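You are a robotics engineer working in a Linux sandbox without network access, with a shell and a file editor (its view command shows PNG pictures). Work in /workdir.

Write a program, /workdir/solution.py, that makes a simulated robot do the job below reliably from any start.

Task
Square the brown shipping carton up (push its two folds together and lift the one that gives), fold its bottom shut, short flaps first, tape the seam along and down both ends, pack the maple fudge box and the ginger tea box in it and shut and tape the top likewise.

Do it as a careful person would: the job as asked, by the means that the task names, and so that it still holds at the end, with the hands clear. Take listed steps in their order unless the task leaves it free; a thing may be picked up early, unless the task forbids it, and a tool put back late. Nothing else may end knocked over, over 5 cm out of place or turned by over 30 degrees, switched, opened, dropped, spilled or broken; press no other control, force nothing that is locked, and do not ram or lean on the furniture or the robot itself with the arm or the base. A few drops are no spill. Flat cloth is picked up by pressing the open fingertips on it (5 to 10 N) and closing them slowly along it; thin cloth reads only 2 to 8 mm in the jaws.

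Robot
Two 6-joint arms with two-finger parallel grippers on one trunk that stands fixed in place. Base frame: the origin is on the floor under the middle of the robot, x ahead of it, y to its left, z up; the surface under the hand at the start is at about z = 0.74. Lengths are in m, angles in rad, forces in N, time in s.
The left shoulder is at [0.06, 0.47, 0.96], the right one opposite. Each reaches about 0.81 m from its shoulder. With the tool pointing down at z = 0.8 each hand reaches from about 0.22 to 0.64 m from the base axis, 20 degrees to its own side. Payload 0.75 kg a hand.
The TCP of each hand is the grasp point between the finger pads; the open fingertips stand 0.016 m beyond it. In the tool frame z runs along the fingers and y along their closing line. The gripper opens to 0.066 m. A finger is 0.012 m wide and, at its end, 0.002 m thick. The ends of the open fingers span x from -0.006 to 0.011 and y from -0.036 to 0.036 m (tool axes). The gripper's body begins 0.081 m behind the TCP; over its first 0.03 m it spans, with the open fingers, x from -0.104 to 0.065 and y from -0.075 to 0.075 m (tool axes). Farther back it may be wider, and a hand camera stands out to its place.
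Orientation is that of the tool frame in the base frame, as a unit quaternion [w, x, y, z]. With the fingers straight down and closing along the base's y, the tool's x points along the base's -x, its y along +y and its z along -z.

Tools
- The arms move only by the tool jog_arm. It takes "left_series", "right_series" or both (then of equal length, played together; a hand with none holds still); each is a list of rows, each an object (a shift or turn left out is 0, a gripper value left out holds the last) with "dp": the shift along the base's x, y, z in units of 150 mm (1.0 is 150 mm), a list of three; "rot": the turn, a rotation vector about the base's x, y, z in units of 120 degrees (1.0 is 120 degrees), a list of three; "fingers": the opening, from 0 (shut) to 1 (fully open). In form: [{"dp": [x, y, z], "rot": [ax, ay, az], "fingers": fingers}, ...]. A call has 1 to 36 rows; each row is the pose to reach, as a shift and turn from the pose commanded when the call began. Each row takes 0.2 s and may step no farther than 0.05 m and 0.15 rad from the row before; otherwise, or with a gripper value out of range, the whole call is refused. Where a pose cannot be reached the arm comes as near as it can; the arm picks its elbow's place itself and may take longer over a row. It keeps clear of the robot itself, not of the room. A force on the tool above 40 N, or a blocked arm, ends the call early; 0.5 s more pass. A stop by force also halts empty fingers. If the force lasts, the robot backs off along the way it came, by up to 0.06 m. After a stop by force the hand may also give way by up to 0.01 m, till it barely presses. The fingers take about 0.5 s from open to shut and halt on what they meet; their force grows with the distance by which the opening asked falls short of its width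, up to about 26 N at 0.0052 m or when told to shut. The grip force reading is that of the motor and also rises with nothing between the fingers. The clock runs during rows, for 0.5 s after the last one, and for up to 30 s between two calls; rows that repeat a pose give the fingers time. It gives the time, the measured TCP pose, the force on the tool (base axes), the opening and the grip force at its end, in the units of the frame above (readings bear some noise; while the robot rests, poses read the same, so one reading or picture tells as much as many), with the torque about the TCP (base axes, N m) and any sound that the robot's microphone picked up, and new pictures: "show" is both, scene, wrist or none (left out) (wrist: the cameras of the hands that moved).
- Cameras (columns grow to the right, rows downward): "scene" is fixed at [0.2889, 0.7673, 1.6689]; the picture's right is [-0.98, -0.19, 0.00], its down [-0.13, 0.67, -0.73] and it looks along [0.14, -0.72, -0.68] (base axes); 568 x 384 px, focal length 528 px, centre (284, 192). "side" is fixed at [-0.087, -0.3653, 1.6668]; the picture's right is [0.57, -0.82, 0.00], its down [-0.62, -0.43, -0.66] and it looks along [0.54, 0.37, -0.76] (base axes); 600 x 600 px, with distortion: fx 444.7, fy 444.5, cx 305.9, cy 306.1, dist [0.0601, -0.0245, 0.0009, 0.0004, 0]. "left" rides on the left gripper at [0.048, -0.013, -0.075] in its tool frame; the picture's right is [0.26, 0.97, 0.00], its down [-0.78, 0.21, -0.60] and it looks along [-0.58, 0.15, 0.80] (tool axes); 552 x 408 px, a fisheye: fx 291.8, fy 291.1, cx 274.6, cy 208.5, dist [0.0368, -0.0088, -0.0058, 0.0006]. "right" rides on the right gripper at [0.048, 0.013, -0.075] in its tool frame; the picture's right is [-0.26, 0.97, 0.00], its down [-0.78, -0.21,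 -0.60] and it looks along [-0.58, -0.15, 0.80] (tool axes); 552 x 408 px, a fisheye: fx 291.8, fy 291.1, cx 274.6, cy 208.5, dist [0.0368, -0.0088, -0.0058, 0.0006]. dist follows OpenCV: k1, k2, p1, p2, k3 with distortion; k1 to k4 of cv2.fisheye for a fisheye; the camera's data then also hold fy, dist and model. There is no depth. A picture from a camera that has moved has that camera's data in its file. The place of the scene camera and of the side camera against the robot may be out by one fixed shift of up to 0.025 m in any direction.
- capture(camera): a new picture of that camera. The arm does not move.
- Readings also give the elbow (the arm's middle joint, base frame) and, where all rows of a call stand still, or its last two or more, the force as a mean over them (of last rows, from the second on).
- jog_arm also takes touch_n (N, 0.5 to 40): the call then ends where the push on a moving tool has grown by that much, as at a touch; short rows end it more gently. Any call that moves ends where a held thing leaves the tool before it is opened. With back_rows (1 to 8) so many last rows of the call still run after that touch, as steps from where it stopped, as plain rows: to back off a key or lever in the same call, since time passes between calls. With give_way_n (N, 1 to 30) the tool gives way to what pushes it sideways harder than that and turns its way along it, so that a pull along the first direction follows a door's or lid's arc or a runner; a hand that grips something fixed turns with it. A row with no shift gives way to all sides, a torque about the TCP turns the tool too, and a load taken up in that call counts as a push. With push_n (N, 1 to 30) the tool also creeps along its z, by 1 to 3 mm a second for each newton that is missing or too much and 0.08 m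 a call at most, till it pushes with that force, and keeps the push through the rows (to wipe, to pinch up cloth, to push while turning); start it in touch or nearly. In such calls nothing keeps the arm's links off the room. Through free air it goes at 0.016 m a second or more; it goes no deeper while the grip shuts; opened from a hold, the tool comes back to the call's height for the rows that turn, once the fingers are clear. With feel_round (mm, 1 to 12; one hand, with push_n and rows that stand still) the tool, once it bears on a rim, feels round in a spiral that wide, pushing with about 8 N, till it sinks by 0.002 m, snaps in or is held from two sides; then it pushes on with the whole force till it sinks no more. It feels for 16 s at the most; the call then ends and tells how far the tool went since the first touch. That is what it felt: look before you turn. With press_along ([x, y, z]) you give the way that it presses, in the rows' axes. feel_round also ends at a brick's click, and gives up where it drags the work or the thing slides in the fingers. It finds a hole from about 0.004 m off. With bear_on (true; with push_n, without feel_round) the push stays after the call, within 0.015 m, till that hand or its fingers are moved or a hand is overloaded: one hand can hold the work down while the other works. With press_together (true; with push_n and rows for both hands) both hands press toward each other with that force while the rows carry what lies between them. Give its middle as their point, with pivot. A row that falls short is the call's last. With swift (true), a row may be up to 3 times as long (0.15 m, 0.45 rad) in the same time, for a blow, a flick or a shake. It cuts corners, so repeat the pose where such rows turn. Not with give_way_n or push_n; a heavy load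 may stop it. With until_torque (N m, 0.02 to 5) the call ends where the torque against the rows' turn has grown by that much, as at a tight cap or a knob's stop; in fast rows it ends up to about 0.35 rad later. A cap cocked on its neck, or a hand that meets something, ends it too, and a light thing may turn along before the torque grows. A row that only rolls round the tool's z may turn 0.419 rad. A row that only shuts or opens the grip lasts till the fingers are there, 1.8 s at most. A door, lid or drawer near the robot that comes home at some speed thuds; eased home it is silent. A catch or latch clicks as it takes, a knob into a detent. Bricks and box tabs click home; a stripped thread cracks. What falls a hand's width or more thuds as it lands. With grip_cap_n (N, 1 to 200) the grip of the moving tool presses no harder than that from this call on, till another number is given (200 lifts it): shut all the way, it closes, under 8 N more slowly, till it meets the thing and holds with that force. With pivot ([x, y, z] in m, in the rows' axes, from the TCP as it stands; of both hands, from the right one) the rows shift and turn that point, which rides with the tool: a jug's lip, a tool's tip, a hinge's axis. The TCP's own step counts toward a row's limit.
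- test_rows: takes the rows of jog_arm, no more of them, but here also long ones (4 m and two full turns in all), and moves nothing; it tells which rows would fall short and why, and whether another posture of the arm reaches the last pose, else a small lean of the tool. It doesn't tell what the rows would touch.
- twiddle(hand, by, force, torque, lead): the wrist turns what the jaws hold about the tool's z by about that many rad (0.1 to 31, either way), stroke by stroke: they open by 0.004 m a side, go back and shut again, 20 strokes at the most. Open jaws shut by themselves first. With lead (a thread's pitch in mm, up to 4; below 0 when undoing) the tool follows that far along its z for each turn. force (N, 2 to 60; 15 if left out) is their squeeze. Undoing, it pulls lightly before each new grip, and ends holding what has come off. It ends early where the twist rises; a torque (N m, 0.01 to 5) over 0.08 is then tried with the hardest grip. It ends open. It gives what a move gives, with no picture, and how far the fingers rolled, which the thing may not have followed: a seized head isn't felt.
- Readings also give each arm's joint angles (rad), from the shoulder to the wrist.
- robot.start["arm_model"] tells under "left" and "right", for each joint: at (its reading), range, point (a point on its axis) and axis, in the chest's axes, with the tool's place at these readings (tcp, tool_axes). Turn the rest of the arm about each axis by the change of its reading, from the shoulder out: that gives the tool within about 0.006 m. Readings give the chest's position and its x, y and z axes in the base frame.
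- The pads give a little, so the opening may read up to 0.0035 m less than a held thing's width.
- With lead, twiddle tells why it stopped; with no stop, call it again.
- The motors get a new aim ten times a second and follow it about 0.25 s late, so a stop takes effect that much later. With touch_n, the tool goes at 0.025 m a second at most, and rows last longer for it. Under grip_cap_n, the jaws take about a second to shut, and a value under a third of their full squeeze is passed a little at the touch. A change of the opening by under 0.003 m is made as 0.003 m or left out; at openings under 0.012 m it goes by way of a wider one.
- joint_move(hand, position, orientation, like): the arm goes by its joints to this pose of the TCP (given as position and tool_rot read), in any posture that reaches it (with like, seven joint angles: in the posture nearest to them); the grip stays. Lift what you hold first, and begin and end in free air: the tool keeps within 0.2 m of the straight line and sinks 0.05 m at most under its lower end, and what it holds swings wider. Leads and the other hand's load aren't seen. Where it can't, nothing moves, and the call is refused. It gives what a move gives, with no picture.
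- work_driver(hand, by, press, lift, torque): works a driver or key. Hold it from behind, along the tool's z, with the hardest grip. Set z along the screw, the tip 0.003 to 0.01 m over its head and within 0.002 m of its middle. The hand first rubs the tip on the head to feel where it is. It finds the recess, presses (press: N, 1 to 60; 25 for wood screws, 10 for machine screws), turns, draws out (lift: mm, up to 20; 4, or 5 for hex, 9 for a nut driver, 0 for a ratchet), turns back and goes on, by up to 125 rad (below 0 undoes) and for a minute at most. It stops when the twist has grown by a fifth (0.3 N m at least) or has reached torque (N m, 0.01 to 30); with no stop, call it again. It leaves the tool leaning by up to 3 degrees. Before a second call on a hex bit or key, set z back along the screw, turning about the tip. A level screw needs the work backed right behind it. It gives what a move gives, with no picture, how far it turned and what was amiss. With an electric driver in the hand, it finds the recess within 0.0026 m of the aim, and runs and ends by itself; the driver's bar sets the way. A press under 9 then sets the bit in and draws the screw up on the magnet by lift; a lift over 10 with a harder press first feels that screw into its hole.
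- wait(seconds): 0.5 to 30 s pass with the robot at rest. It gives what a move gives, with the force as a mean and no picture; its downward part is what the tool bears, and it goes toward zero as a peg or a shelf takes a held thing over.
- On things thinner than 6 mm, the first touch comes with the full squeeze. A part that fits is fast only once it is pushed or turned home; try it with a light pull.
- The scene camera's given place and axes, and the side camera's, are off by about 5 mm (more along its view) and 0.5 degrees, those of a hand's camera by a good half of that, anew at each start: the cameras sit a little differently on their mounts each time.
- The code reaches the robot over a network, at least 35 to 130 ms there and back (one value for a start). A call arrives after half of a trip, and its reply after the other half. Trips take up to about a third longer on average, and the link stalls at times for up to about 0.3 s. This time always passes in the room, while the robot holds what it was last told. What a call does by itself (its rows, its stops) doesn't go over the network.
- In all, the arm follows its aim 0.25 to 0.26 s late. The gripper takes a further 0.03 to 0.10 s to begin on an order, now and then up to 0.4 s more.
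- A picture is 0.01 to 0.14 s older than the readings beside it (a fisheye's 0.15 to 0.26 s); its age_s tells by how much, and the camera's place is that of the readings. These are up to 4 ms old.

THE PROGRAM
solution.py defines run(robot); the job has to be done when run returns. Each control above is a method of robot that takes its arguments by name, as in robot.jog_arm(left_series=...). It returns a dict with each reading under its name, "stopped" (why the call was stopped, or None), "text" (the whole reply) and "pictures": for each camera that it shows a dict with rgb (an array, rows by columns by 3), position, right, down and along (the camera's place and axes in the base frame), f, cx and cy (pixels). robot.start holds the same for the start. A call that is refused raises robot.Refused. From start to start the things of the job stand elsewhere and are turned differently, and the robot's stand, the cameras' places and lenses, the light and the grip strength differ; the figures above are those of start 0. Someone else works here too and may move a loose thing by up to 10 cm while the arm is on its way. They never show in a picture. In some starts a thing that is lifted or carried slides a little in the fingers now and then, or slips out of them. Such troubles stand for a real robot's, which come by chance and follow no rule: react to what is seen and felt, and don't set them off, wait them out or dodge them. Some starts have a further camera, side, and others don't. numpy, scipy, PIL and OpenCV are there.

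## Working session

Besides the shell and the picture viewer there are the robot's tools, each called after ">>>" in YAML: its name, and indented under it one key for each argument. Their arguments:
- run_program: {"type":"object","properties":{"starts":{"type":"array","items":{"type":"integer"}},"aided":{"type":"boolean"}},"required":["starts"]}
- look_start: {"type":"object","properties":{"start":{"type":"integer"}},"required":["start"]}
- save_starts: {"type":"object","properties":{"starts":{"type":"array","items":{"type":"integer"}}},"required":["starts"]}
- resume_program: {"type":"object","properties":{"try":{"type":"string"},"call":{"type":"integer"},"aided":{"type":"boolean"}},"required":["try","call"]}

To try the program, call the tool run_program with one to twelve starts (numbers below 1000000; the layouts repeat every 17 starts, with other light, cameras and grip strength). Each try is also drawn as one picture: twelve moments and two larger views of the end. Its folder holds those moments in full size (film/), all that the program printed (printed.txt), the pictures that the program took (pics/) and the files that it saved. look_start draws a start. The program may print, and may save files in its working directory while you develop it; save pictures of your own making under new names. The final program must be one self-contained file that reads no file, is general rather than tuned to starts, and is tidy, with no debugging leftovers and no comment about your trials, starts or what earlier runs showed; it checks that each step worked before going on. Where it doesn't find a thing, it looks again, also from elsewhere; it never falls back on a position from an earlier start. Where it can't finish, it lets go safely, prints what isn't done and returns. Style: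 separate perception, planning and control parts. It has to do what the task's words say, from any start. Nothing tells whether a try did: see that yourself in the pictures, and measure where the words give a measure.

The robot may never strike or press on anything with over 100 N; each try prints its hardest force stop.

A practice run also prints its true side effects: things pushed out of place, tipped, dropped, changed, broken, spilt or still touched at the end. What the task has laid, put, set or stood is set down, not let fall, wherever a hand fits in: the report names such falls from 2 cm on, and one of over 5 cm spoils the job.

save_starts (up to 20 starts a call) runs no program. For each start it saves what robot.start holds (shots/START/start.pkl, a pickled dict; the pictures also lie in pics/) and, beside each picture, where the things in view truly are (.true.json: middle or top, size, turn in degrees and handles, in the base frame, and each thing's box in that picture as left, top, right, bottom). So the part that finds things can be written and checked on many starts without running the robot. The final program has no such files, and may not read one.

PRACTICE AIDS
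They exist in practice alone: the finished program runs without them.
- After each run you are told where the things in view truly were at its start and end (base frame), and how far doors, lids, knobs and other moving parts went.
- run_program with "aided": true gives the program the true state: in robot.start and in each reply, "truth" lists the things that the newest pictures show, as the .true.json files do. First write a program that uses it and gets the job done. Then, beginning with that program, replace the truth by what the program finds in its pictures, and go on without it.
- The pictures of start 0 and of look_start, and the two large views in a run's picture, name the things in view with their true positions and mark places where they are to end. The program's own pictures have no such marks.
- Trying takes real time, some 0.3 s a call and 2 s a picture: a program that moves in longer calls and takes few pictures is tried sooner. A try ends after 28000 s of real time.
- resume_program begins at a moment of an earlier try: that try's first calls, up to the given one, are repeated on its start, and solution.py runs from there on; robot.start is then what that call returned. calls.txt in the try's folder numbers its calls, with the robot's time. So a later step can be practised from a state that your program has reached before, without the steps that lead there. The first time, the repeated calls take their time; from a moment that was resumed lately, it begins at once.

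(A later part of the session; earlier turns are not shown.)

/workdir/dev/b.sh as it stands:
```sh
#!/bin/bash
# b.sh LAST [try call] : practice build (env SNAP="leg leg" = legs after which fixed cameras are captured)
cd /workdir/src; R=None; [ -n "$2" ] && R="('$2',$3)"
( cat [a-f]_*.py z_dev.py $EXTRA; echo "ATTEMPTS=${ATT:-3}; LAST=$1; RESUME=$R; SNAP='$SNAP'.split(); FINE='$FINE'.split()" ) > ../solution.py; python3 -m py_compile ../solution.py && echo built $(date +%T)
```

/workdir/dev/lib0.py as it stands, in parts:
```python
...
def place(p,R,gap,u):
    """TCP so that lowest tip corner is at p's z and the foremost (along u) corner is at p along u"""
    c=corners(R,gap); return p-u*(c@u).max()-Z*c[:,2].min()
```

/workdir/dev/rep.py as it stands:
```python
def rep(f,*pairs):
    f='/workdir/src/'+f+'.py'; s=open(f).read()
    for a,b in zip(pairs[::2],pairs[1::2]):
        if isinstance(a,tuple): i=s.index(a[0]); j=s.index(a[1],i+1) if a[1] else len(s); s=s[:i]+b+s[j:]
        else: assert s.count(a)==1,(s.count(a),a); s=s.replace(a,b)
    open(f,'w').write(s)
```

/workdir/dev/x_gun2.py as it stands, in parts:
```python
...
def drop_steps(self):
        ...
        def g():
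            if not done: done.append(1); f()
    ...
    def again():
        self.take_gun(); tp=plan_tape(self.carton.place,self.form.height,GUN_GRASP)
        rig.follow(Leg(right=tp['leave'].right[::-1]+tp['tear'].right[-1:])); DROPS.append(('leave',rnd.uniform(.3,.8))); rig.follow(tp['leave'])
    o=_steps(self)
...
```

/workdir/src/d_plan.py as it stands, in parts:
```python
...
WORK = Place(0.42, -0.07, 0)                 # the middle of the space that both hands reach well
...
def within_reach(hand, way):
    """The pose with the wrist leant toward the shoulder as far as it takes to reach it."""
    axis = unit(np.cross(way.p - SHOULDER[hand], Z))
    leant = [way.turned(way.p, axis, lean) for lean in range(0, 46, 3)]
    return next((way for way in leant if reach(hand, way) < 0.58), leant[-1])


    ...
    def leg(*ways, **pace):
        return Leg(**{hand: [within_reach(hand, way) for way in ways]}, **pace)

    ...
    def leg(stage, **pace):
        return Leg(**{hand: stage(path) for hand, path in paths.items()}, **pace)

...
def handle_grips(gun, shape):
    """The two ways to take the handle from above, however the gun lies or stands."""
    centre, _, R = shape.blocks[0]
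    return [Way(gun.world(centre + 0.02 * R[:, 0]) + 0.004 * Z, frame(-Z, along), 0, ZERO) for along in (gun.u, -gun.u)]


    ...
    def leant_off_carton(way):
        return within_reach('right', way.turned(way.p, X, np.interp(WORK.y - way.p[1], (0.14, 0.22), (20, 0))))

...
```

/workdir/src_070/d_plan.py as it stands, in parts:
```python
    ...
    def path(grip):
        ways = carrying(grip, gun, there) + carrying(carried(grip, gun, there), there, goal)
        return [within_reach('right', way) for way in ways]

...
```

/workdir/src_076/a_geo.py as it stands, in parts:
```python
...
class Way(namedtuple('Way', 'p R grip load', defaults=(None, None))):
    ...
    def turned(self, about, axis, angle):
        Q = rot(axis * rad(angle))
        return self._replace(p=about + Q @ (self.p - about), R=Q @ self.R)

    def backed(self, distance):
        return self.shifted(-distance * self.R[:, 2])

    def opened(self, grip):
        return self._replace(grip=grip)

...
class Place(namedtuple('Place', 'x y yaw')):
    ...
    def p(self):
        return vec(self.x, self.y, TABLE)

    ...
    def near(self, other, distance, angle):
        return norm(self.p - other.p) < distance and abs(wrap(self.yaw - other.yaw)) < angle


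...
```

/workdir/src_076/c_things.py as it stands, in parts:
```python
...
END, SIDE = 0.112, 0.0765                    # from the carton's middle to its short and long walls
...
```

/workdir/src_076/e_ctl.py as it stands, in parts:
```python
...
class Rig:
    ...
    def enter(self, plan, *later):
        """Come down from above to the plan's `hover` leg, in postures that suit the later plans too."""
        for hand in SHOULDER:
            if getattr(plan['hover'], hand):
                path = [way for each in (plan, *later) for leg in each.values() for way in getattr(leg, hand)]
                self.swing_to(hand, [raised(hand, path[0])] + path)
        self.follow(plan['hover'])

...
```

>>> run_program:
  starts: [44,1,5,6,8,11,14,16]
  aided: true

```text
start 44: the program ran to its end; ended at 1839 s after 760 calls; force stops 0; side effects: parcel tray was pushed out of place; picture: runs/077_start44/film.png
truly, at the start (base frame, m): maple fudge box middle [0.549, 0.086, 0.78], turned -76.0 degrees; brown shipping carton inside top [0.389, -0.209, 0.818], turned -114.0 degrees; ginger tea box middle [0.435, 0.058, 0.779], turned -76.0 degrees; brown shipping carton back top flap middle [0.452, -0.399, 0.751], turned to 0.0 degrees (shut 90.0, open 0.0); brown shipping carton back wall middle [0.37, -0.364, 0.751], turned to 178.0 degrees (shut 90.0, open 0.0); brown shipping carton right top flap middle [0.434, -0.43, 0.744], turned to -0.0 degrees (shut 90.0, open 0.0); brown shipping carton right wall middle [0.356, -0.396, 0.744], turned to 2.0 degrees (shut 90.0, open 0.0); brown shipping carton front top flap middle [0.511, -0.262, 0.742], turned to 0.0 degrees (shut 90.0, open 0.0); brown shipping carton back bottom flap middle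 [0.289, -0.328, 0.751], turned to 0.0 degrees (shut 90.0, open 0.0); brown shipping carton left top flap middle [0.522, -0.228, 0.748], turned to 0.0 degrees (shut 90.0, open 0.0); brown shipping carton left wall middle [0.444, -0.194, 0.748], turned to 2.0 degrees (shut 90.0, open 0.0); brown shipping carton right bottom flap middle [0.278, -0.362, 0.744], turned to -0.0 degrees (shut 90.0, open 0.0); red tape gun middle [0.434, -0.577, 0.769], turned 4.0 degrees; brown shipping carton front bottom flap middle [0.349, -0.191, 0.742], turned to 0.0 degrees (shut 90.0, open 0.0); brown shipping carton left bottom flap middle [0.366, -0.16, 0.748], turned to 0.0 degrees (shut 90.0, open 0.0); carton leaflet middle [0.744, -0.366, 0.873], turned -92.0 degrees
truly, at the end (base frame, m): brown shipping carton middle [0.381, -0.127, 0.866], turned -8.0 degrees; maple fudge box middle [0.521, 0.37, 0.78], turned -78.0 degrees; brown shipping carton inside top [0.391, -0.051, 0.911], turned -8.0 degrees; ginger tea box middle [0.406, 0.347, 0.779], turned -78.0 degrees; brown shipping carton back bottom flap middle [0.403, -0.005, 0.94], turned to 52.6 degrees (shut 90.0, open 0.0); red tape gun middle [0.271, -0.55, 0.767], turned 86.0 degrees; brown shipping carton back wall middle [0.407, 0.025, 0.866], turned to 92.6 degrees (shut 90.0, open 0.0); brown shipping carton left bottom flap middle [0.321, -0.043, 0.914], turned to 88.7 degrees (shut 90.0, open 0.0); brown shipping carton front bottom flap middle [0.385, -0.097, 0.94], turned to 52.6 degrees (shut 90.0, open 0.0); brown shipping carton right bottom flap middle [0.467, -0.059, 0.914], turned to 88.8 degrees (shut 90.0, open 0.0); brown shipping carton left wall middle [0.283, -0.036, 0.866], turned to 87.4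 degrees (shut 90.0, open 0.0); brown shipping carton back top flap middle [0.407, 0.024, 0.778], turned to 1.1 degrees (shut 90.0, open 0.0); brown shipping carton right wall middle [0.505, -0.066, 0.866], turned to 87.4 degrees (shut 90.0, open 0.0)
truly, parts that move: brown shipping carton back top flap turns from 90 (shut) to 0 (open) degrees: 0 at the start, -2.2 to 2.4 on the way, 1.1 at the end; brown shipping carton back wall turns from 90 (shut) to 0 (open) degrees: 178 at the start, 45 to 178 on the way, 92.6 at the end; brown shipping carton right top flap turns from 90 (shut) to 0 (open) degrees: -0 at the start, -0 to 1.3 on the way, 0.6 at the end; brown shipping carton right wall turns from 90 (shut) to 0 (open) degrees: 2 at the start, 2 to 135 on the way, 87.4 at the end; brown shipping carton front top flap turns from 90 (shut) to 0 (open) degrees: 0 at the start, -0.2 to 3.8 on the way, -0.1 at the end; brown shipping carton back bottom flap turns from 90 (shut) to 0 (open) degrees: 0 at the start, -6.4 to 90.3 on the way, 52.6 at the end; brown shipping carton left top flap turns from 90 (shut) to 0 (open) degrees: 0 at the start, 0 to 0 on the way, 0 at the end; brown shipping carton left wall turns from 90 (shut) to 0 (open) degrees: 2 at the start, 2 to 135 on the way, 87.4 at the end

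start 1: the program ran to its end; ended at 872 s after 398 calls; force stops 0; side effects: parcel tray was pushed out of place; picture: runs/077_start1/film.png
truly, at the start (base frame, m): brown shipping carton middle [0.511, -0.21, 0.742], turned -94.0 degrees; maple fudge box middle [0.469, 0.084, 0.78], turned 132.0 degrees; brown shipping carton inside top [0.466, -0.206, 0.818], turned -94.0 degrees; ginger tea box middle [0.556, 0.162, 0.779], turned 132.0 degrees; brown shipping carton front bottom flap middle [0.422, -0.203, 0.742], turned to 0.0 degrees (shut 90.0, open 0.0); brown shipping carton left bottom flap middle [0.429, -0.168, 0.748], turned to 0.0 degrees (shut 90.0, open 0.0); brown shipping carton back bottom flap middle [0.411, -0.352, 0.751], turned to 0.0 degrees (shut 90.0, open 0.0); brown shipping carton left wall middle [0.514, -0.175, 0.748], turned to 2.0 degrees (shut 90.0, open 0.0); brown shipping carton back wall middle [0.499, -0.359, 0.751], turned to 178.0 degrees (shut 90.0, open 0.0); brown shipping carton right bottom flap middle [0.412, -0.388, 0.744], turned to -0.0 degrees (shut 90.0, open 0.0); brown shipping carton right wall middle [0.496, -0.394, 0.744], turned to 2.0 degrees (shut 90.0, open 0.0); brown shipping carton left top flap middle [0.598, -0.181, 0.748], turned to 0.0 degrees (shut 90.0, open 0.0); brown shipping carton front top flap middle [0.599, -0.217, 0.742], turned to 0.0 degrees (shut 90.0, open 0.0); brown shipping carton back top flap middle [0.588, -0.366, 0.751], turned to 0.0 degrees (shut 90.0, open 0.0); brown shipping carton right top flap middle [0.581, -0.401, 0.744], turned to -0.0 degrees (shut 90.0, open 0.0); treat tray middle [0.515, 0.125, 0.745], turned 132.0 degrees
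truly, at the end (base frame, m): brown shipping carton middle [0.404, -0.13, 0.866], turned -1.0 degrees; maple fudge box middle [0.41, 0.354, 0.78], turned 132.0 degrees; brown shipping carton inside top [0.405, -0.053, 0.911], turned -1.0 degrees; ginger tea box middle [0.496, 0.433, 0.779], turned 132.0 degrees; brown shipping carton back bottom flap middle [0.411, -0.006, 0.94], turned to 52.8 degrees (shut 90.0, open 0.0); brown shipping carton back wall middle [0.411, 0.024, 0.866], turned to 92.2 degrees (shut 90.0, open 0.0); brown shipping carton left bottom flap middle [0.334, -0.053, 0.914], turned to 88.7 degrees (shut 90.0, open 0.0); brown shipping carton right bottom flap middle [0.481, -0.052, 0.914], turned to 88.7 degrees (shut 90.0, open 0.0); brown shipping carton front bottom flap middle [0.404, -0.099, 0.94], turned to 52.7 degrees (shut 90.0, open 0.0); brown shipping carton left wall middle [0.295, -0.051, 0.866], turned to 87.8 degrees (shut 90.0, open 0.0); brown shipping carton back top flap middle [0.411, 0.023, 0.778], turned to 1.3 degrees (shut 90.0, open 0.0)
truly, parts that move: brown shipping carton front bottom flap turns from 90 (shut) to 0 (open) degrees: 0 at the start, 0 to 90.3 on the way, 52.7 at the end; brown shipping carton left bottom flap turns from 90 (shut) to 0 (open) degrees: 0 at the start, 0 to 99.2 on the way, 88.7 at the end; brown shipping carton back bottom flap turns from 90 (shut) to 0 (open) degrees: 0 at the start, -4.2 to 90.3 on the way, 52.8 at the end; brown shipping carton left wall turns from 90 (shut) to 0 (open) degrees: 2 at the start, 2 to 135 on the way, 87.8 at the end; brown shipping carton back wall turns from 90 (shut) to 0 (open) degrees: 178 at the start, 45 to 178 on the way, 92.2 at the end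; brown shipping carton right bottom flap turns from 90 (shut) to 0 (open) degrees: -0 at the start, -0 to 105.6 on the way, 88.7 at the end; brown shipping carton right wall turns from 90 (shut) to 0 (open) degrees: 2 at the start, 2 to 135 on the way, 87.8 at the end; brown shipping carton left top flap turns from 90 (shut) to 0 (open) degrees: 0 at the start, 0 to 0 on the way, -0 at the end

start 5: the program ran to its end; ended at 2846 s after 1111 calls; force stops 0; side effects: parcel tray was pushed out of place; picture: runs/077_start5/film.png
truly, at the start (base frame, m): brown shipping carton middle [0.472, -0.147, 0.742], turned -69.0 degrees; maple fudge box middle [0.526, 0.177, 0.78], turned 64.0 degrees; brown shipping carton inside top [0.431, -0.164, 0.818], turned -69.0 degrees; ginger tea box middle [0.631, 0.126, 0.779], turned 64.0 degrees; brown shipping carton front bottom flap middle [0.39, -0.18, 0.742], turned to 0.0 degrees (shut 90.0, open 0.0); brown shipping carton back bottom flap middle [0.444, -0.319, 0.751], turned to 0.0 degrees (shut 90.0, open 0.0); brown shipping carton left bottom flap middle [0.38, -0.145, 0.748], turned to 0.0 degrees (shut 90.0, open 0.0); brown shipping carton right bottom flap middle [0.461, -0.351, 0.744], turned to -0.0 degrees (shut 90.0, open 0.0); brown shipping carton back wall middle [0.527, -0.287, 0.751], turned to 178.0 degrees (shut 90.0, open 0.0); brown shipping carton left wall middle [0.46, -0.115, 0.748], turned to 2.0 degrees (shut 90.0, open 0.0); brown shipping carton right wall middle [0.54, -0.32, 0.744], turned to 2.0 degrees (shut 90.0, open 0.0); brown shipping carton front top flap middle [0.555, -0.115, 0.742], turned to 0.0 degrees (shut 90.0, open 0.0); brown shipping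 carton left top flap middle [0.539, -0.084, 0.748], turned to 0.0 degrees (shut 90.0, open 0.0); brown shipping carton back top flap middle [0.61, -0.255, 0.751], turned to 0.0 degrees (shut 90.0, open 0.0); brown shipping carton right top flap middle [0.619, -0.289, 0.744], turned to -0.0 degrees (shut 90.0, open 0.0); red tape gun middle [0.509, -0.546, 0.769], turned -24.0 degrees
truly, at the end (base frame, m): brown shipping carton middle [0.421, -0.153, 0.866], turned -6.0 degrees; maple fudge box middle [0.407, 0.402, 0.78], turned 63.0 degrees; brown shipping carton inside top [0.428, -0.077, 0.911], turned -6.0 degrees; ginger tea box middle [0.511, 0.349, 0.779], turned 63.0 degrees; red tape gun middle [0.368, -0.441, 0.767], turned 49.0 degrees; brown shipping carton back bottom flap middle [0.432, -0.038, 0.917], turned to 90.3 degrees (shut 90.0, open 0.0); brown shipping carton back wall middle [0.436, 0.0, 0.866], turned to 90.2 degrees (shut 90.0, open 0.0); brown shipping carton left bottom flap middle [0.355, -0.07, 0.913], turned to 90.0 degrees (shut 90.0, open 0.0); brown shipping carton left wall middle [0.317, -0.066, 0.866], turned to 89.8 degrees (shut 90.0, open 0.0); brown shipping carton right bottom flap middle [0.502, -0.084, 0.913], turned to 90.0 degrees (shut 90.0, open 0.0); brown shipping carton front bottom flap middle [0.424, -0.115, 0.917], turned to 90.2 degrees (shut 90.0, open 0.0); brown shipping carton back top flap middle [0.436, -0.002, 0.778], turned to 2.1 degrees (shut 90.0, open 0.0); brown shipping carton right wall middle [0.54, -0.088, 0.866], turned to 89.8 degrees (shut 90.0, open 0.0)
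truly, parts that move: brown shipping carton front bottom flap turns from 90 (shut) to 0 (open) degrees: 0 at the start, -0.1 to 90.3 on the way, 90.2 at the end; brown shipping carton back bottom flap turns from 90 (shut) to 0 (open) degrees: 0 at the start, -5.6 to 90.3 on the way, 90.3 at the end; brown shipping carton left bottom flap turns from 90 (shut) to 0 (open) degrees: 0 at the start, 0 to 100.8 on the way, 90 at the end; brown shipping carton right bottom flap turns from 90 (shut) to 0 (open) degrees: -0 at the start, -0 to 101.2 on the way, 90 at the end; brown shipping carton back wall turns from 90 (shut) to 0 (open) degrees: 178 at the start, 45 to 178 on the way, 90.2 at the end; brown shipping carton left wall turns from 90 (shut) to 0 (open) degrees: 2 at the start, 2 to 135 on the way, 89.8 at the end; brown shipping carton right wall turns from 90 (shut) to 0 (open) degrees: 2 at the start, 2 to 135 on the way, 89.8 at the end; brown shipping carton front top flap turns from 90 (shut) to 0 (open) degrees: 0 at the start, -0.3 to 4.9 on the way, -0.3 at the end

start 6: the program ran to its end; ended at 1824 s after 758 calls; force stops 1, the hardest at 46 N; side effects: parcel tray was pushed out of place; picture: runs/077_start6/film.png
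truly, at the start (base frame, m): brown shipping carton middle [0.309, -0.077, 0.742], turned -67.0 degrees; maple fudge box middle [0.327, 0.27, 0.78], turned 8.0 degrees; brown shipping carton inside top [0.268, -0.094, 0.818], turned -67.0 degrees; ginger tea box middle [0.343, 0.154, 0.779], turned 8.0 degrees; treat tray middle [0.335, 0.209, 0.745], turned 8.0 degrees; brown shipping carton left wall middle [0.295, -0.045, 0.748], turned to 2.0 degrees (shut 90.0, open 0.0); brown shipping carton back wall middle [0.368, -0.215, 0.751], turned to 178.0 degrees (shut 90.0, open 0.0); brown shipping carton left top flap middle [0.373, -0.011, 0.748], turned to 0.0 degrees (shut 90.0, open 0.0); brown shipping carton front top flap middle [0.39, -0.042, 0.742], turned to 0.0 degrees (shut 90.0, open 0.0); brown shipping carton left bottom flap middle [0.217, -0.078, 0.748], turned to 0.0 degrees (shut 90.0, open 0.0); brown shipping carton front bottom flap middle [0.227, -0.112, 0.742], turned to 0.0 degrees (shut 90.0, open 0.0); brown shipping carton back top flap middle [0.449, -0.18, 0.751], turned to 0.0 degrees (shut 90.0, open 0.0); brown shipping carton back bottom flap middle [0.286, -0.25, 0.751], turned to 0.0 degrees (shut 90.0, open 0.0); carton leaflet middle [0.681, -0.116, 0.873], turned -100.0 degrees; red tape gun middle [0.338, -0.449, 0.769], turned -1.0 degrees
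truly, at the end (base frame, m): brown shipping carton middle [0.394, -0.155, 0.866], turned -6.0 degrees; maple fudge box middle [0.457, 0.498, 0.78], turned 8.0 degrees; brown shipping carton inside top [0.401, -0.078, 0.911], turned -6.0 degrees; ginger tea box middle [0.473, 0.382, 0.779], turned 8.0 degrees; red tape gun middle [0.295, -0.439, 0.767], turned 51.0 degrees; brown shipping carton back bottom flap middle [0.406, -0.04, 0.917], turned to 90.3 degrees (shut 90.0, open 0.0); brown shipping carton back wall middle [0.409, -0.002, 0.866], turned to 90.1 degrees (shut 90.0, open 0.0); brown shipping carton left bottom flap middle [0.328, -0.071, 0.913], turned to 90.0 degrees (shut 90.0, open 0.0); brown shipping carton right bottom flap middle [0.475, -0.086, 0.913], turned to 90.0 degrees (shut 90.0, open 0.0); brown shipping carton left wall middle [0.29, -0.067, 0.866], turned to 89.9 degrees (shut 90.0, open 0.0); brown shipping carton front bottom flap middle [0.397, -0.117, 0.917], turned to 90.2 degrees (shut 90.0, open 0.0); brown shipping carton back top flap middle [0.409, -0.006, 0.778], turned to 5.7 degrees (shut 90.0, open 0.0); brown shipping carton right wall middle [0.513, -0.09, 0.866], turned to 89.9 degrees (shut 90.0, open 0.0); brown shipping carton front top flap middle [0.394, -0.155, 0.778], turned to -0.3 degrees (shut 90.0, open 0.0)
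truly, parts that move: brown shipping carton left wall turns from 90 (shut) to 0 (open) degrees: 2 at the start, 2 to 135 on the way, 89.9 at the end; brown shipping carton back wall turns from 90 (shut) to 0 (open) degrees: 178 at the start, 45 to 178 on the way, 90.1 at the end; brown shipping carton left top flap turns from 90 (shut) to 0 (open) degrees: 0 at the start, 0 to 0.3 on the way, 0.3 at the end; brown shipping carton front top flap turns from 90 (shut) to 0 (open) degrees: 0 at the start, -1.8 to 3.7 on the way, -0.3 at the end; brown shipping carton left bottom flap turns from 90 (shut) to 0 (open) degrees: 0 at the start, 0 to 100.7 on the way, 90 at the end; brown shipping carton front bottom flap turns from 90 (shut) to 0 (open) degrees: 0 at the start, -0.2 to 90.3 on the way, 90.2 at the end; brown shipping carton back top flap turns from 90 (shut) to 0 (open) degrees: 0 at the start, -0.5 to 9.8 on the way, 5.7 at the end; brown shipping carton back bottom flap turns from 90 (shut) to 0 (open) degrees: 0 at the start, -6 to 90.3 on the way, 90.3 at the end

start 8: the program ran to its end; ended at 1680 s after 667 calls; force stops 0; side effects: parcel tray was pushed out of place; picture: runs/077_start8/film.png
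truly, at the start (base frame, m): maple fudge box middle [0.636, 0.154, 0.78], turned -109.0 degrees; brown shipping carton inside top [0.369, -0.153, 0.818], turned -66.0 degrees; ginger tea box middle [0.525, 0.192, 0.779], turned -109.0 degrees; brown shipping carton left bottom flap middle [0.317, -0.137, 0.748], turned to 0.0 degrees (shut 90.0, open 0.0); brown shipping carton front bottom flap middle [0.328, -0.171, 0.742], turned to 0.0 degrees (shut 90.0, open 0.0); brown shipping carton left wall middle [0.395, -0.102, 0.748], turned to 2.0 degrees (shut 90.0, open 0.0); brown shipping carton back bottom flap middle [0.391, -0.307, 0.751], turned to 0.0 degrees (shut 90.0, open 0.0); brown shipping carton back wall middle [0.471, -0.27, 0.751], turned to 178.0 degrees (shut 90.0, open 0.0); brown shipping carton right bottom flap middle [0.409, -0.338, 0.744], turned to -0.0 degrees (shut 90.0, open 0.0); brown shipping carton left top flap middle [0.472, -0.067, 0.748], turned to 0.0 degrees (shut 90.0, open 0.0); brown shipping carton front top flap middle [0.49, -0.097, 0.742], turned to 0.0 degrees (shut 90.0, open 0.0); brown shipping carton right wall middle [0.486, -0.303, 0.744], turned to 2.0 degrees (shut 90.0, open 0.0); brown shipping carton back top flap middle [0.552, -0.234, 0.751], turned to 0.0 degrees (shut 90.0, open 0.0); brown shipping carton right top flap middle [0.563, -0.267, 0.744], turned to -0.0 degrees (shut 90.0, open 0.0)
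truly, at the end (base frame, m): brown shipping carton middle [0.425, -0.155, 0.792], turned 170.0 degrees; maple fudge box middle [0.522, 0.342, 0.78], turned -109.0 degrees; brown shipping carton inside top [0.438, -0.079, 0.748], turned 170.0 degrees; ginger tea box middle [0.411, 0.38, 0.779], turned -109.0 degrees; brown shipping carton front top flap middle [0.425, -0.155, 0.881], turned to -0.2 degrees (shut 90.0, open 0.0); brown shipping carton back top flap middle [0.445, -0.003, 0.881], turned to 1.2 degrees (shut 90.0, open 0.0); brown shipping carton right top flap middle [0.326, -0.059, 0.877], turned to 1.1 degrees (shut 90.0, open 0.0); brown shipping carton left top flap middle [0.545, -0.098, 0.877], turned to -0.0 degrees (shut 90.0, open 0.0); brown shipping carton back wall middle [0.445, -0.002, 0.792], turned to 92.6 degrees (shut 90.0, open 0.0); brown shipping carton right wall middle [0.325, -0.058, 0.792], turned to 87.4 degrees (shut 90.0, open 0.0); treat tray middle [0.463, 0.362, 0.745], turned -109.0 degrees; red tape gun middle [0.424, -0.522, 0.769], turned 0.0 degrees; brown shipping carton front bottom flap middle [0.431, -0.117, 0.742], turned to 90.2 degrees (shut 90.0, open 0.0); brown shipping carton left wall middle [0.545, -0.098, 0.792], turned to 87.4 degrees (shut 90.0, open 0.0); brown shipping carton back bottom flap middle [0.439, -0.04, 0.742], turned to 90.2 degrees (shut 90.0, open 0.0); brown shipping carton right bottom flap middle [0.363, -0.064, 0.746], turned to 89.9 degrees (shut 90.0, open 0.0)
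truly, parts that move: brown shipping carton left bottom flap turns from 90 (shut) to 0 (open) degrees: 0 at the start, 0 to 101.9 on the way, 89.9 at the end; brown shipping carton front bottom flap turns from 90 (shut) to 0 (open) degrees: 0 at the start, 0 to 90.3 on the way, 90.2 at the end; brown shipping carton left wall turns from 90 (shut) to 0 (open) degrees: 2 at the start, 2 to 135 on the way, 87.4 at the end; brown shipping carton back bottom flap turns from 90 (shut) to 0 (open) degrees: 0 at the start, -5.3 to 90.3 on the way, 90.2 at the end; brown shipping carton back wall turns from 90 (shut) to 0 (open) degrees: 178 at the start, 45 to 178 on the way, 92.6 at the end; brown shipping carton right bottom flap turns from 90 (shut) to 0 (open) degrees: -0 at the start, -0 to 100.8 on the way, 89.9 at the end; brown shipping carton left top flap turns from 90 (shut) to 0 (open) degrees: 0 at the start, 0 to 0 on the way, -0 at the end; brown shipping carton front top flap turns from 90 (shut) to 0 (open) degrees: 0 at the start, -0.5 to 5.6 on the way, -0.2 at the end

start 11: the program ran to its end; ended at 822 s after 370 calls; force stops 0; side effects: parcel tray was pushed out of place; picture: runs/077_start11/film.png
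truly, at the start (base frame, m): brown shipping carton middle [0.426, -0.159, 0.742], turned -79.0 degrees; maple fudge box middle [0.488, 0.198, 0.78], turned 36.0 degrees; brown shipping carton inside top [0.383, -0.168, 0.818], turned -79.0 degrees; ginger tea box middle [0.558, 0.104, 0.779], turned 36.0 degrees; treat tray middle [0.525, 0.148, 0.745], turned 36.0 degrees; brown shipping carton left bottom flap middle [0.336, -0.141, 0.748], turned to 0.0 degrees (shut 90.0, open 0.0); brown shipping carton front bottom flap middle [0.339, -0.176, 0.742], turned to 0.0 degrees (shut 90.0, open 0.0); brown shipping carton left wall middle [0.42, -0.125, 0.748], turned to 2.0 degrees (shut 90.0, open 0.0); brown shipping carton back bottom flap middle [0.367, -0.323, 0.751], turned to 0.0 degrees (shut 90.0, open 0.0); brown shipping carton left top flap middle [0.503, -0.109, 0.748], turned to 0.0 degrees (shut 90.0, open 0.0); brown shipping carton back wall middle [0.454, -0.307, 0.751], turned to 178.0 degrees (shut 90.0, open 0.0); brown shipping carton front top flap middle [0.514, -0.143, 0.742], turned to 0.0 degrees (shut 90.0, open 0.0); brown shipping carton right bottom flap middle [0.378, -0.357, 0.744], turned to -0.0 degrees (shut 90.0, open 0.0); brown shipping carton right wall middle [0.461, -0.341, 0.744], turned to 2.0 degrees (shut 90.0, open 0.0); brown shipping carton back top flap middle [0.542, -0.29, 0.751], turned to 0.0 degrees (shut 90.0, open 0.0); brown shipping carton right top flap middle [0.544, -0.325, 0.744], turned to -0.0 degrees (shut 90.0, open 0.0)
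truly, at the end (base frame, m): brown shipping carton middle [0.407, -0.133, 0.866], turned 2.0 degrees; maple fudge box middle [0.426, 0.44, 0.78], turned 36.0 degrees; brown shipping carton inside top [0.405, -0.056, 0.911], turned 2.0 degrees; ginger tea box middle [0.495, 0.345, 0.779], turned 36.0 degrees; brown shipping carton back bottom flap middle [0.409, -0.009, 0.94], turned to 52.5 degrees (shut 90.0, open 0.0); brown shipping carton back wall middle [0.408, 0.021, 0.866], turned to 92.1 degrees (shut 90.0, open 0.0); brown shipping carton left bottom flap middle [0.334, -0.059, 0.914], turned to 88.6 degrees (shut 90.0, open 0.0); brown shipping carton right bottom flap middle [0.481, -0.052, 0.914], turned to 88.6 degrees (shut 90.0, open 0.0); brown shipping carton front bottom flap middle [0.406, -0.102, 0.94], turned to 52.7 degrees (shut 90.0, open 0.0); brown shipping carton right wall middle [0.519, -0.052, 0.866], turned to 87.9 degrees (shut 90.0, open 0.0); brown shipping carton left wall middle [0.296, -0.059, 0.866], turned to 87.9 degrees (shut 90.0, open 0.0); brown shipping carton back top flap middle [0.408, 0.02, 0.778], turned to 1.3 degrees (shut 90.0, open 0.0)
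truly, parts that move: brown shipping carton left bottom flap turns from 90 (shut) to 0 (open) degrees: 0 at the start, 0 to 102.9 on the way, 88.6 at the end; brown shipping carton front bottom flap turns from 90 (shut) to 0 (open) degrees: 0 at the start, 0 to 90.3 on the way, 52.7 at the end; brown shipping carton left wall turns from 90 (shut) to 0 (open) degrees: 2 at the start, 2 to 135 on the way, 87.9 at the end; brown shipping carton back bottom flap turns from 90 (shut) to 0 (open) degrees: 0 at the start, -5.2 to 90.3 on the way, 52.5 at the end; brown shipping carton left top flap turns from 90 (shut) to 0 (open) degrees: 0 at the start, 0 to 0 on the way, 0 at the end; brown shipping carton back wall turns from 90 (shut) to 0 (open) degrees: 178 at the start, 45 to 178 on the way, 92.1 at the end; brown shipping carton front top flap turns from 90 (shut) to 0 (open) degrees: 0 at the start, 0 to 6.3 on the way, 0.2 at the end; brown shipping carton right bottom flap turns from 90 (shut) to 0 (open) degrees: -0 at the start, -0 to 102.6 on the way, 88.6 at the end

start 14: the program ran to its end; ended at 2443 s after 940 calls; force stops 0; side effects: parcel tray was pushed out of place; picture: runs/077_start14/film.png
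truly, at the start (base frame, m): brown shipping carton middle [0.47, -0.025, 0.742], turned -90.0 degrees; maple fudge box middle [0.441, 0.257, 0.78], turned 108.0 degrees; brown shipping carton inside top [0.425, -0.025, 0.818], turned -90.0 degrees; ginger tea box middle [0.552, 0.293, 0.779], turned 108.0 degrees; brown shipping carton back bottom flap middle [0.381, -0.175, 0.751], turned to 0.0 degrees (shut 90.0, open 0.0); brown shipping carton front bottom flap middle [0.381, -0.025, 0.742], turned to 0.0 degrees (shut 90.0, open 0.0); brown shipping carton left bottom flap middle [0.385, 0.01, 0.748], turned to 0.0 degrees (shut 90.0, open 0.0); brown shipping carton back wall middle [0.47, -0.175, 0.751], turned to 178.0 degrees (shut 90.0, open 0.0); brown shipping carton left wall middle [0.47, 0.01, 0.748], turned to 2.0 degrees (shut 90.0, open 0.0); brown shipping carton back top flap middle [0.559, -0.175, 0.751], turned to 0.0 degrees (shut 90.0, open 0.0); brown shipping carton front top flap middle [0.559, -0.025, 0.742], turned to 0.0 degrees (shut 90.0, open 0.0); brown shipping carton left top flap middle [0.555, 0.01, 0.748], turned to 0.0 degrees (shut 90.0, open 0.0); treat tray middle [0.5, 0.276, 0.745], turned 108.0 degrees; red tape gun middle [0.51, -0.419, 0.769], turned 0.0 degrees
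truly, at the end (base frame, m): brown shipping carton middle [0.403, -0.146, 0.866], turned -4.0 degrees; maple fudge box middle [0.393, 0.447, 0.78], turned 109.0 degrees; brown shipping carton inside top [0.408, -0.069, 0.911], turned -4.0 degrees; ginger tea box middle [0.504, 0.484, 0.779], turned 109.0 degrees; red tape gun middle [0.383, -0.66, 0.767], turned 127.0 degrees; brown shipping carton back bottom flap middle [0.415, -0.031, 0.917], turned to 90.3 degrees (shut 90.0, open 0.0); brown shipping carton back wall middle [0.418, 0.007, 0.866], turned to 91.8 degrees (shut 90.0, open 0.0); brown shipping carton left bottom flap middle [0.337, -0.065, 0.913], turned to 90.0 degrees (shut 90.0, open 0.0); brown shipping carton right bottom flap middle [0.484, -0.073, 0.913], turned to 90.0 degrees (shut 90.0, open 0.0); brown shipping carton left wall middle [0.299, -0.061, 0.866], turned to 88.2 degrees (shut 90.0, open 0.0); brown shipping carton front bottom flap middle [0.406, -0.108, 0.917], turned to 90.2 degrees (shut 90.0, open 0.0); brown shipping carton back top flap middle [0.418, 0.006, 0.778], turned to 1.8 degrees (shut 90.0, open 0.0); brown shipping carton right wall middle [0.522, -0.077, 0.866], turned to 88.2 degrees (shut 90.0, open 0.0)
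truly, parts that move: brown shipping carton back bottom flap turns from 90 (shut) to 0 (open) degrees: 0 at the start, -5.3 to 90.3 on the way, 90.3 at the end; brown shipping carton front bottom flap turns from 90 (shut) to 0 (open) degrees: 0 at the start, -0.3 to 90.3 on the way, 90.2 at the end; brown shipping carton left bottom flap turns from 90 (shut) to 0 (open) degrees: 0 at the start, 0 to 100.5 on the way, 90 at the end; brown shipping carton back wall turns from 90 (shut) to 0 (open) degrees: 178 at the start, 45 to 178 on the way, 91.8 at the end; brown shipping carton left wall turns from 90 (shut) to 0 (open) degrees: 2 at the start, 2 to 135 on the way, 88.2 at the end; brown shipping carton back top flap turns from 90 (shut) to 0 (open) degrees: 0 at the start, -6.5 to 2.3 on the way, 1.8 at the end; brown shipping carton front top flap turns from 90 (shut) to 0 (open) degrees: 0 at the start, 0 to 10.1 on the way, 1.5 at the end; brown shipping carton left top flap turns from 90 (shut) to 0 (open) degrees: 0 at the start, 0 to 0 on the way, -0 at the end

start 16: the program ran to its end; ended at 1727 s after 674 calls; force stops 0; side effects: parcel tray was pushed out of place; picture: runs/077_start16/film.png
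truly, at the start (base frame, m): brown shipping carton middle [0.444, -0.032, 0.742], turned -85.0 degrees; maple fudge box middle [0.521, 0.216, 0.78], turned 174.0 degrees; brown shipping carton inside top [0.399, -0.036, 0.818], turned -85.0 degrees; ginger tea box middle [0.533, 0.332, 0.779], turned 174.0 degrees; brown shipping carton left bottom flap middle [0.356, -0.005, 0.748], turned to 0.0 degrees (shut 90.0, open 0.0); brown shipping carton front bottom flap middle [0.355, -0.04, 0.742], turned to 0.0 degrees (shut 90.0, open 0.0); brown shipping carton back bottom flap middle [0.368, -0.19, 0.751], turned to 0.0 degrees (shut 90.0, open 0.0); brown shipping carton left wall middle [0.441, 0.003, 0.748], turned to 2.0 degrees (shut 90.0, open 0.0); brown shipping carton back wall middle [0.457, -0.182, 0.751], turned to 178.0 degrees (shut 90.0, open 0.0); brown shipping carton left top flap middle [0.525, 0.01, 0.748], turned to 0.0 degrees (shut 90.0, open 0.0); brown shipping carton front top flap middle [0.532, -0.025, 0.742], turned to 0.0 degrees (shut 90.0, open 0.0); brown shipping carton back top flap middle [0.545, -0.174, 0.751], turned to 0.0 degrees (shut 90.0, open 0.0)
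truly, at the end (base frame, m): brown shipping carton middle [0.434, -0.154, 0.792], turned 175.0 degrees; maple fudge box middle [0.456, 0.385, 0.78], turned 174.0 degrees; brown shipping carton inside top [0.44, -0.078, 0.748], turned 175.0 degrees; ginger tea box middle [0.468, 0.501, 0.779], turned 174.0 degrees; brown shipping carton front top flap middle [0.434, -0.154, 0.881], turned to -0.0 degrees (shut 90.0, open 0.0); brown shipping carton back top flap middle [0.441, -0.002, 0.881], turned to 1.2 degrees (shut 90.0, open 0.0); brown shipping carton right top flap middle [0.326, -0.068, 0.877], turned to 0.1 degrees (shut 90.0, open 0.0); brown shipping carton left top flap middle [0.549, -0.087, 0.877], turned to -0.0 degrees (shut 90.0, open 0.0); brown shipping carton back wall middle [0.441, -0.001, 0.792], turned to 92.4 degrees (shut 90.0, open 0.0); brown shipping carton right wall middle [0.326, -0.068, 0.792], turned to 87.6 degrees (shut 90.0, open 0.0); red tape gun middle [0.473, -0.444, 0.769], turned -3.0 degrees; brown shipping carton front bottom flap middle [0.437, -0.116, 0.742], turned to 90.2 degrees (shut 90.0, open 0.0); brown shipping carton left wall middle [0.549, -0.087, 0.792], turned to 87.6 degrees (shut 90.0, open 0.0); brown shipping carton right bottom flap middle [0.364, -0.07, 0.746], turned to 89.9 degrees (shut 90.0, open 0.0); brown shipping carton back bottom flap middle [0.438, -0.039, 0.742], turned to 90.2 degrees (shut 90.0, open 0.0)
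truly, parts that move: brown shipping carton left bottom flap turns from 90 (shut) to 0 (open) degrees: 0 at the start, 0 to 101.1 on the way, 89.9 at the end; brown shipping carton front bottom flap turns from 90 (shut) to 0 (open) degrees: 0 at the start, -0.1 to 90.3 on the way, 90.2 at the end; brown shipping carton back bottom flap turns from 90 (shut) to 0 (open) degrees: 0 at the start, -5.3 to 90.3 on the way, 90.2 at the end; brown shipping carton left wall turns from 90 (shut) to 0 (open) degrees: 2 at the start, 2 to 135 on the way, 87.6 at the end; brown shipping carton back wall turns from 90 (shut) to 0 (open) degrees: 178 at the start, 45 to 178 on the way, 92.4 at the end; brown shipping carton left top flap turns from 90 (shut) to 0 (open) degrees: 0 at the start, 0 to 0 on the way, -0 at the end; brown shipping carton front top flap turns from 90 (shut) to 0 (open) degrees: 0 at the start, -0.6 to 8.5 on the way, -0 at the end; brown shipping carton back top flap turns from 90 (shut) to 0 (open) degrees: 0 at the start, -4.9 to 4.4 on the way, 1.2 at the end
```

```bash
cd /workdir; for s in 44 1 5 6 8 11 14 16; do echo "== $s: $(grep -E 'DROP|SETBACK' runs/077_start$s/log.txt | grep -v dropped | sed -E 's/Setback while trying to [^:]*: //; s/SETBACK [0-9]+ //; s/^ +//' | cut -c1-48 | uniq -c | tr -s ' ' | tr '\n' ';')"; done; tail -42 runs/077_start5/log.txt | cut -c1-110 | head -30
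```

```text
== 44:  1 DROP behind 4; 5 the tape gun does not stay in place;
== 1:  1 DROP behind 5; 5 a pose is out of reach;
== 5:  1 DROP behind 6; 3 the tape gun does not stay in place; 1 DROP leave 8; 4 the tape gun does not stay in place; 1 a move ended early (stopped in row 9 (right hand; 1 a move ended early (stopped in row 17 (right han;
== 6:  1 DROP behind 9; 1 the pictures of the tape gun do not agree; 1 a move ended early (stopped in row 15 (right han; 1 DROP leave 7; 2 the tape gun does not stay in place; 4 a pose is out of reach;
== 8:  1 DROP behind 9; 1 DROP leave 14; 1 a move ended early (stopped in row 8 (right hand; 1 DROP leave 7; 1 a move ended early (stopped in row 8 (right hand;
== 11:  1 DROP behind 7; 5 a pose is out of reach;
== 14:  1 DROP behind 9; 1 DROP leave 9; 1 DROP leave 10; 6 the tape gun does not stay in place;
== 16:  1 DROP behind 5; 1 DROP leave 8; 1 DROP leave 6;
  see  917 red 0.03 (365,-627) 116.2 s0.55 ['over', ('(359,-636,768)', 117.0, 174)]
SETBACK 926 Setback while trying to gfix: the tape gun does not stay in place
  see w90 934 brown 0.03 (430,-73) -5.4 s0.62 
   meas (430,-73) -5.3 s0.61 w90 (90,90,90,90)
  see  937 red 0.03 (355,-638) 113.6 s0.53 ['over', ('(348,-648,767)', 114.0, 176)]
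   approach 951 (3,0) -0.9 (10)
  see  955 red 0.03 (344,-649) 111.2 s0.54 ['over', ('(336,-659,767)', 112.0, 176)]
   approach 969 (1,0) -0.6 (7)
  see  973 red 0.03 (328,-665) 102.9 s0.57 ['over', ('(316,-675,768)', 104.0, 172)]
   approach 988 (1,0) -0.4 (12)
  see  992 red 0.03 (321,-670) 86.2 s0.59 ['over', ('(310,-679,767)', 87.0, 174)]
SETBACK 1001 Setback while trying to gfix: the tape gun does not stay in place
  see w90 1009 brown 0.03 (430,-73) -5.1 s0.61 
   meas (430,-73) -5.2 s0.60 w90 (90,90,90,90)
  see  1012 red 0.03 (321,-669) 86.7 s0.57 ['over', ('(310,-679,767)', 87.0, 174)]
   approach 1027 (-1,1) 1.1 (42)
    1028 grasp r(-3,0,-2)g21.8  
    1030 move r(0,0,1)g21.8  
    1031 leave r(-2,0,-1)g52.6  
  see  1036 red 0.16 (408,-424) 65.0 s0.49 ['edge', ('(421,-458,767)', 61.0, 176)]
   approach 1050 (1,-1) -0.4 (44)
    1051 grasp r(1,1,-2)g21.9  
    1053 lift r(-3,3,1)g21.8  
    ! 1055 stopped in row 9 (right hand): the held thing left the tool; the commanded pose is now the measured
    1055 turn r(0,0,0)g0.0  
SETBACK 1055 Setback while trying to gfix: a move ended early (stopped in row 9 (right hand): the held thing l
  see w90 1064 brown 0.03 (430,-73) -5.3 s0.63 
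   meas (430,-73) -5.3 s0.63 w90 (90,90,90,90)
  see  1067 red 0.16 (447,-291) 30.5 s0.57 ['over', ('(436,-296,767)', 32.0, 176)]
  posture right (26,23,122,0,35,176) margin -0.02 reach 0.343
```

```bash
cd /workdir; f(){ sed -E "s/Setback while trying to [^:]*: //; s/^ +//; s/[][']//g; s/ red 0\.[0-9]+//; s/; the commanded.*//; s/ C\(.*//" | cut -c1-125; }; for s in 1 11 6; do echo "== $s"; grep -m1 -B6 "a pose is out of reach" runs/077_start$s/log.txt | f; done; echo == 6; grep -m1 -B4 "a move ended early" runs/077_start6/log.txt | f|head -4; echo == 8;  grep -B5 "a move ended early" runs/077_start8/log.txt | grep -v "SETB\|appr\|grasp" | f; echo == 5; tail -12 runs/077_start5/log.txt | grep -v "appr\|grasp" | f | head -7
```

```text
== 1
meas (410,-54) -1.2 s0.64 w90 (88,88,52,52)
see  287 (769,-81) -130.7 s0.47 edge, ((816,-72,789), -120.0, 90)
posture right (26,80,18,40,34,-68) margin -0.18 reach 0.758
posture right (26,80,18,40,34,112) margin -0.18 reach 0.758
posture right (26,33,47,0,10,0) margin -0.25 reach 0.621
! 298 right hand out of reach, approached as far as the arm can: row 12 (row 12: joint 2 at its end (1 is at the shoulder); s
SETBACK 298 a pose is out of reach
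== 11
meas (413,-51) 1.6 s0.65 w90 (88,88,54,52)
see  259 (722,13) 82.2 s0.50 ((753,45,769), 173.0, 0)
posture right (31,81,18,41,31,4) margin -0.20 reach 0.777
posture right (31,81,18,-139,-31,4) margin -1.00 reach 0.777
posture right (38,33,47,0,10,0) margin -0.33 reach 0.653
! 270 right hand out of reach, approached as far as the arm can: row 12 (row 12: joint 2 at its end (1 is at the shoulder); s
SETBACK 270 a pose is out of reach
== 6
see w90 655 brown 0.03 (401,-75) -5.4 s0.56 
meas (400,-75) -5.4 s0.56 w90 (90,90,90,90)
see  658 (304,-433) 49.7 s0.60 over, ((295,-439,767), 51.0, 176)
approach 672 (-2,0) 0.6 (42)
! 673 right hand out of reach, approached as far as the arm can: row 3 (row 3: the arm would meet the robots body; short by 0
673 grasp r(0,0,0)g65.7  
SETBACK 673 a pose is out of reach
== 6
posture right (45,84,18,43,24,97) margin -0.24 reach 0.625
approach 280 (0,-1) 0.4 (56)
! 281 stopped in row 15 (right hand): the force on the tool passed its limit at 46 N (the readings are from after the stop)
281 push r(0,0,0)g26.7
== 8
posture right (28,51,67,-158,-54,7) margin -0.09 reach 0.535
488 push r(2,8,6)g27.5
! 489 stopped in row 8 (right hand): the held thing left the tool
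489 leave r(0,0,0)g25.6  
--
posture right (30,49,71,-158,-52,16) margin -0.09 reach 0.526
587 push r(1,10,5)g27.4
! 588 stopped in row 8 (right hand): the held thing left the tool
588 leave r(0,0,0)g26.3  
== 5
1084 move r(-2,-3,0)g21.8  
1085 leave r(-2,-2,-3)g52.6  
see  1090 (417,-424) 58.7 s0.47 edge, ((417,-463,767), 58.0, 175)
! 1107 stopped in row 17 (right hand): the held thing left the tool
1107 lift r(0,0,0)g0.0  
SETBACK 1107 a move ended early (stopped in row 17 (right hand): the held thing left the tool
FAIL
```

```bash
cd /workdir; for s in 44 5 6 8 14 16; do echo "== $s: $(sed -n '/DROP/,$p' runs/077_start$s/log.txt | grep -E "DROP| red | (turn|push|move) r" | sed -E "s/.* red .*\('\(([0-9]+),(-?[0-9]+),[0-9]+\)', (-?[0-9]+)\.0, ([0-9]+).*/\1,\2,t\4/; s/^ +[0-9]+ (turn|push|move) r.*g([0-9]+)\..*/\1\2/; s/^ +//" | awk '{k=($0~/,t/)?"see":$0; if(k!="see"||p!="see")printf "%s; ",$0; p=k}')"; done | cut -c1-700
```

```text
== 44: DROP behind 4; 748,-164,t90; push26; 621,-151,t180; push26; 594,-237,t175; push26; 586,-332,t176; move21; 428,-456,t175; 
== 5: DROP behind 6; 745,-150,t90; push26; 702,-218,t176; move21; 419,-460,t174; turn21; 387,-440,t0; move21; 511,-546,t0; DROP leave 8; 459,-468,t176; move21; 421,-458,t176; turn0; 436,-296,t176; move21; 417,-463,t175; 
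== 6: DROP behind 9; 591,55,t0; push26; 591,55,t0; push26; 573,-77,t0; push26; 557,-214,t0; move21; 340,-451,t0; DROP leave 7; 311,-190,t90; push26; 312,-186,t90; push26; 318,-245,t176; move21; 418,-463,t174; 
== 8: DROP behind 9; 637,-250,t176; push27; 635,-366,t176; push26; 496,-396,t180; move21; 418,-460,t180; turn21; 394,-445,t0; move21; 426,-524,t0; DROP leave 14; 462,-181,t0; push27; 447,-341,t0; move21; 431,-524,t0; move21; 424,-521,t0; DROP leave 7; 442,-160,t0; push27; 423,-314,t0; move21; 427,-521,t0; move21; 424,-522,t0; 
== 14: DROP behind 9; 648,-260,t176; move21; 420,-452,t176; turn21; 400,-434,t0; move21; 511,-419,t0; DROP leave 9; 441,-220,t90; move33; 457,-430,t90; move33; 437,-461,t90; move33; 431,-531,t0; move21; 509,-420,t0; DROP leave 10; 431,-267,t176; 
== 16: DROP behind 5; 674,-328,t176; push26; 536,-364,t180; move21; 424,-458,t176; turn21; 401,-439,t0; move21; 472,-440,t0; DROP leave 8; 520,-225,t90; move33; 459,-430,t90; move33; 442,-466,t90; move33; 434,-535,t0; move21; 471,-444,t0; DROP leave 6; 294,-188,t92; move33; 454,-440,t90; move33; 443,-466,t90; move33; 432,-535,t0; move21; 473,-444,t0; 
```

```bash
cd /workdir/dev; cat > /tmp/p.py <<'E'
from rep import rep
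rep('d_plan',
"leave=leg(end, end.backed(0.06), step=0.015))","leave=leg(end, end.opened(1), end.opened(1).backed(0.06), step=0.015))",
'''    def leant_off_carton(way):
        return within_reach('right', way.turned(way.p, X, np.interp(WORK.y - way.p[1], (0.14, 0.22), (20, 0))))

    paths = [[leant_off_carton(way) for way in path(grip)] for grip in handle_grips(gun, shape)]
''','''    def leant(way):
        off_carton = np.interp(WORK.y - way.p[1], (0.14, 0.22), (20, 0))
        off_stand = np.interp(way.p[0], (0.24, 0.31), (25, 0))
        return within_reach('right', way.turned(way.p, X, off_carton).turned(way.p, Y, off_stand))

    paths = [[leant(way) for way in path(grip)] for grip in handle_grips(gun, shape)]
''')
rep('f_job','''            if thing.place.near(planned, 0.004, 2):
                self.rig.enter(plan, *later)
''','''            if thing.place.near(planned, 0.025, 10):
                plan = planner()
                self.rig.enter(plan, *later)
''','ATTEMPTS = 6','ATTEMPTS = 8')
E
PYTHONPATH=. python3 /tmp/p.py; grep -h "STEP [6789]" ../runs/077_start{6,14,5}/log.txt | cut -c1-50; grep -n "STAND =" ../src/*.py
```

```text
STEP 6 tape the bottom call 187 t 357 cpu 82
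STEP 7 gfix call 439 t 971 cpu 306
STEP 6 tape the bottom call 193 t 397 cpu 103
STEP 7 gfix call 394 t 945 cpu 293
STEP 8 again call 488 t 1250 cpu 464
STEP 9 turn the carton over call 509 t 1305 cpu 46
STEP 6 tape the bottom call 203 t 392 cpu 84
STEP 7 gfix call 705 t 1734 cpu 731
../src/b_see.py:12:STAND = Block(vec(-0.1, 0, 0.81), vec(0.305, 0.75, 0.02))
```

```bash
cd /workdir/dev; sed -i "s/DROPS.append((/DROPS.insert(0,(/; s/+o\[7:8\]/+o[7:]/" x_gun2.py; ATT=8 EXTRA=../dev/x_gun2.py ./b.sh 30 077_start14 509
cat > gd.sh <<'E'
#!/bin/bash
# gd.sh RUNDIR : short gun-recovery digest
grep -E "DROP| red | (turn|push|move) r|SETBACK|FAIL|^END" /workdir/runs/$1/log.txt | grep -v ": dropped" | sed -E "s/.* red .*\('\(([0-9]+),(-?[0-9]+),[0-9]+\)', (-?[0-9]+)\.0, ([0-9]+).*/\1,\2,t\4/; s/^ +[0-9]+ (turn|push|move) r.*g([0-9]+)\..*/\1\2/; s/^ +//; s/Setback while trying to //" | cut -c1-90 | awk '{k=($0~/,t/)?"see":$0; if(k!="see"||p!="see")printf "%s; ",$0; p=k}'; echo
E
chmod +x gd.sh
```

```text
built 12:57:07
```

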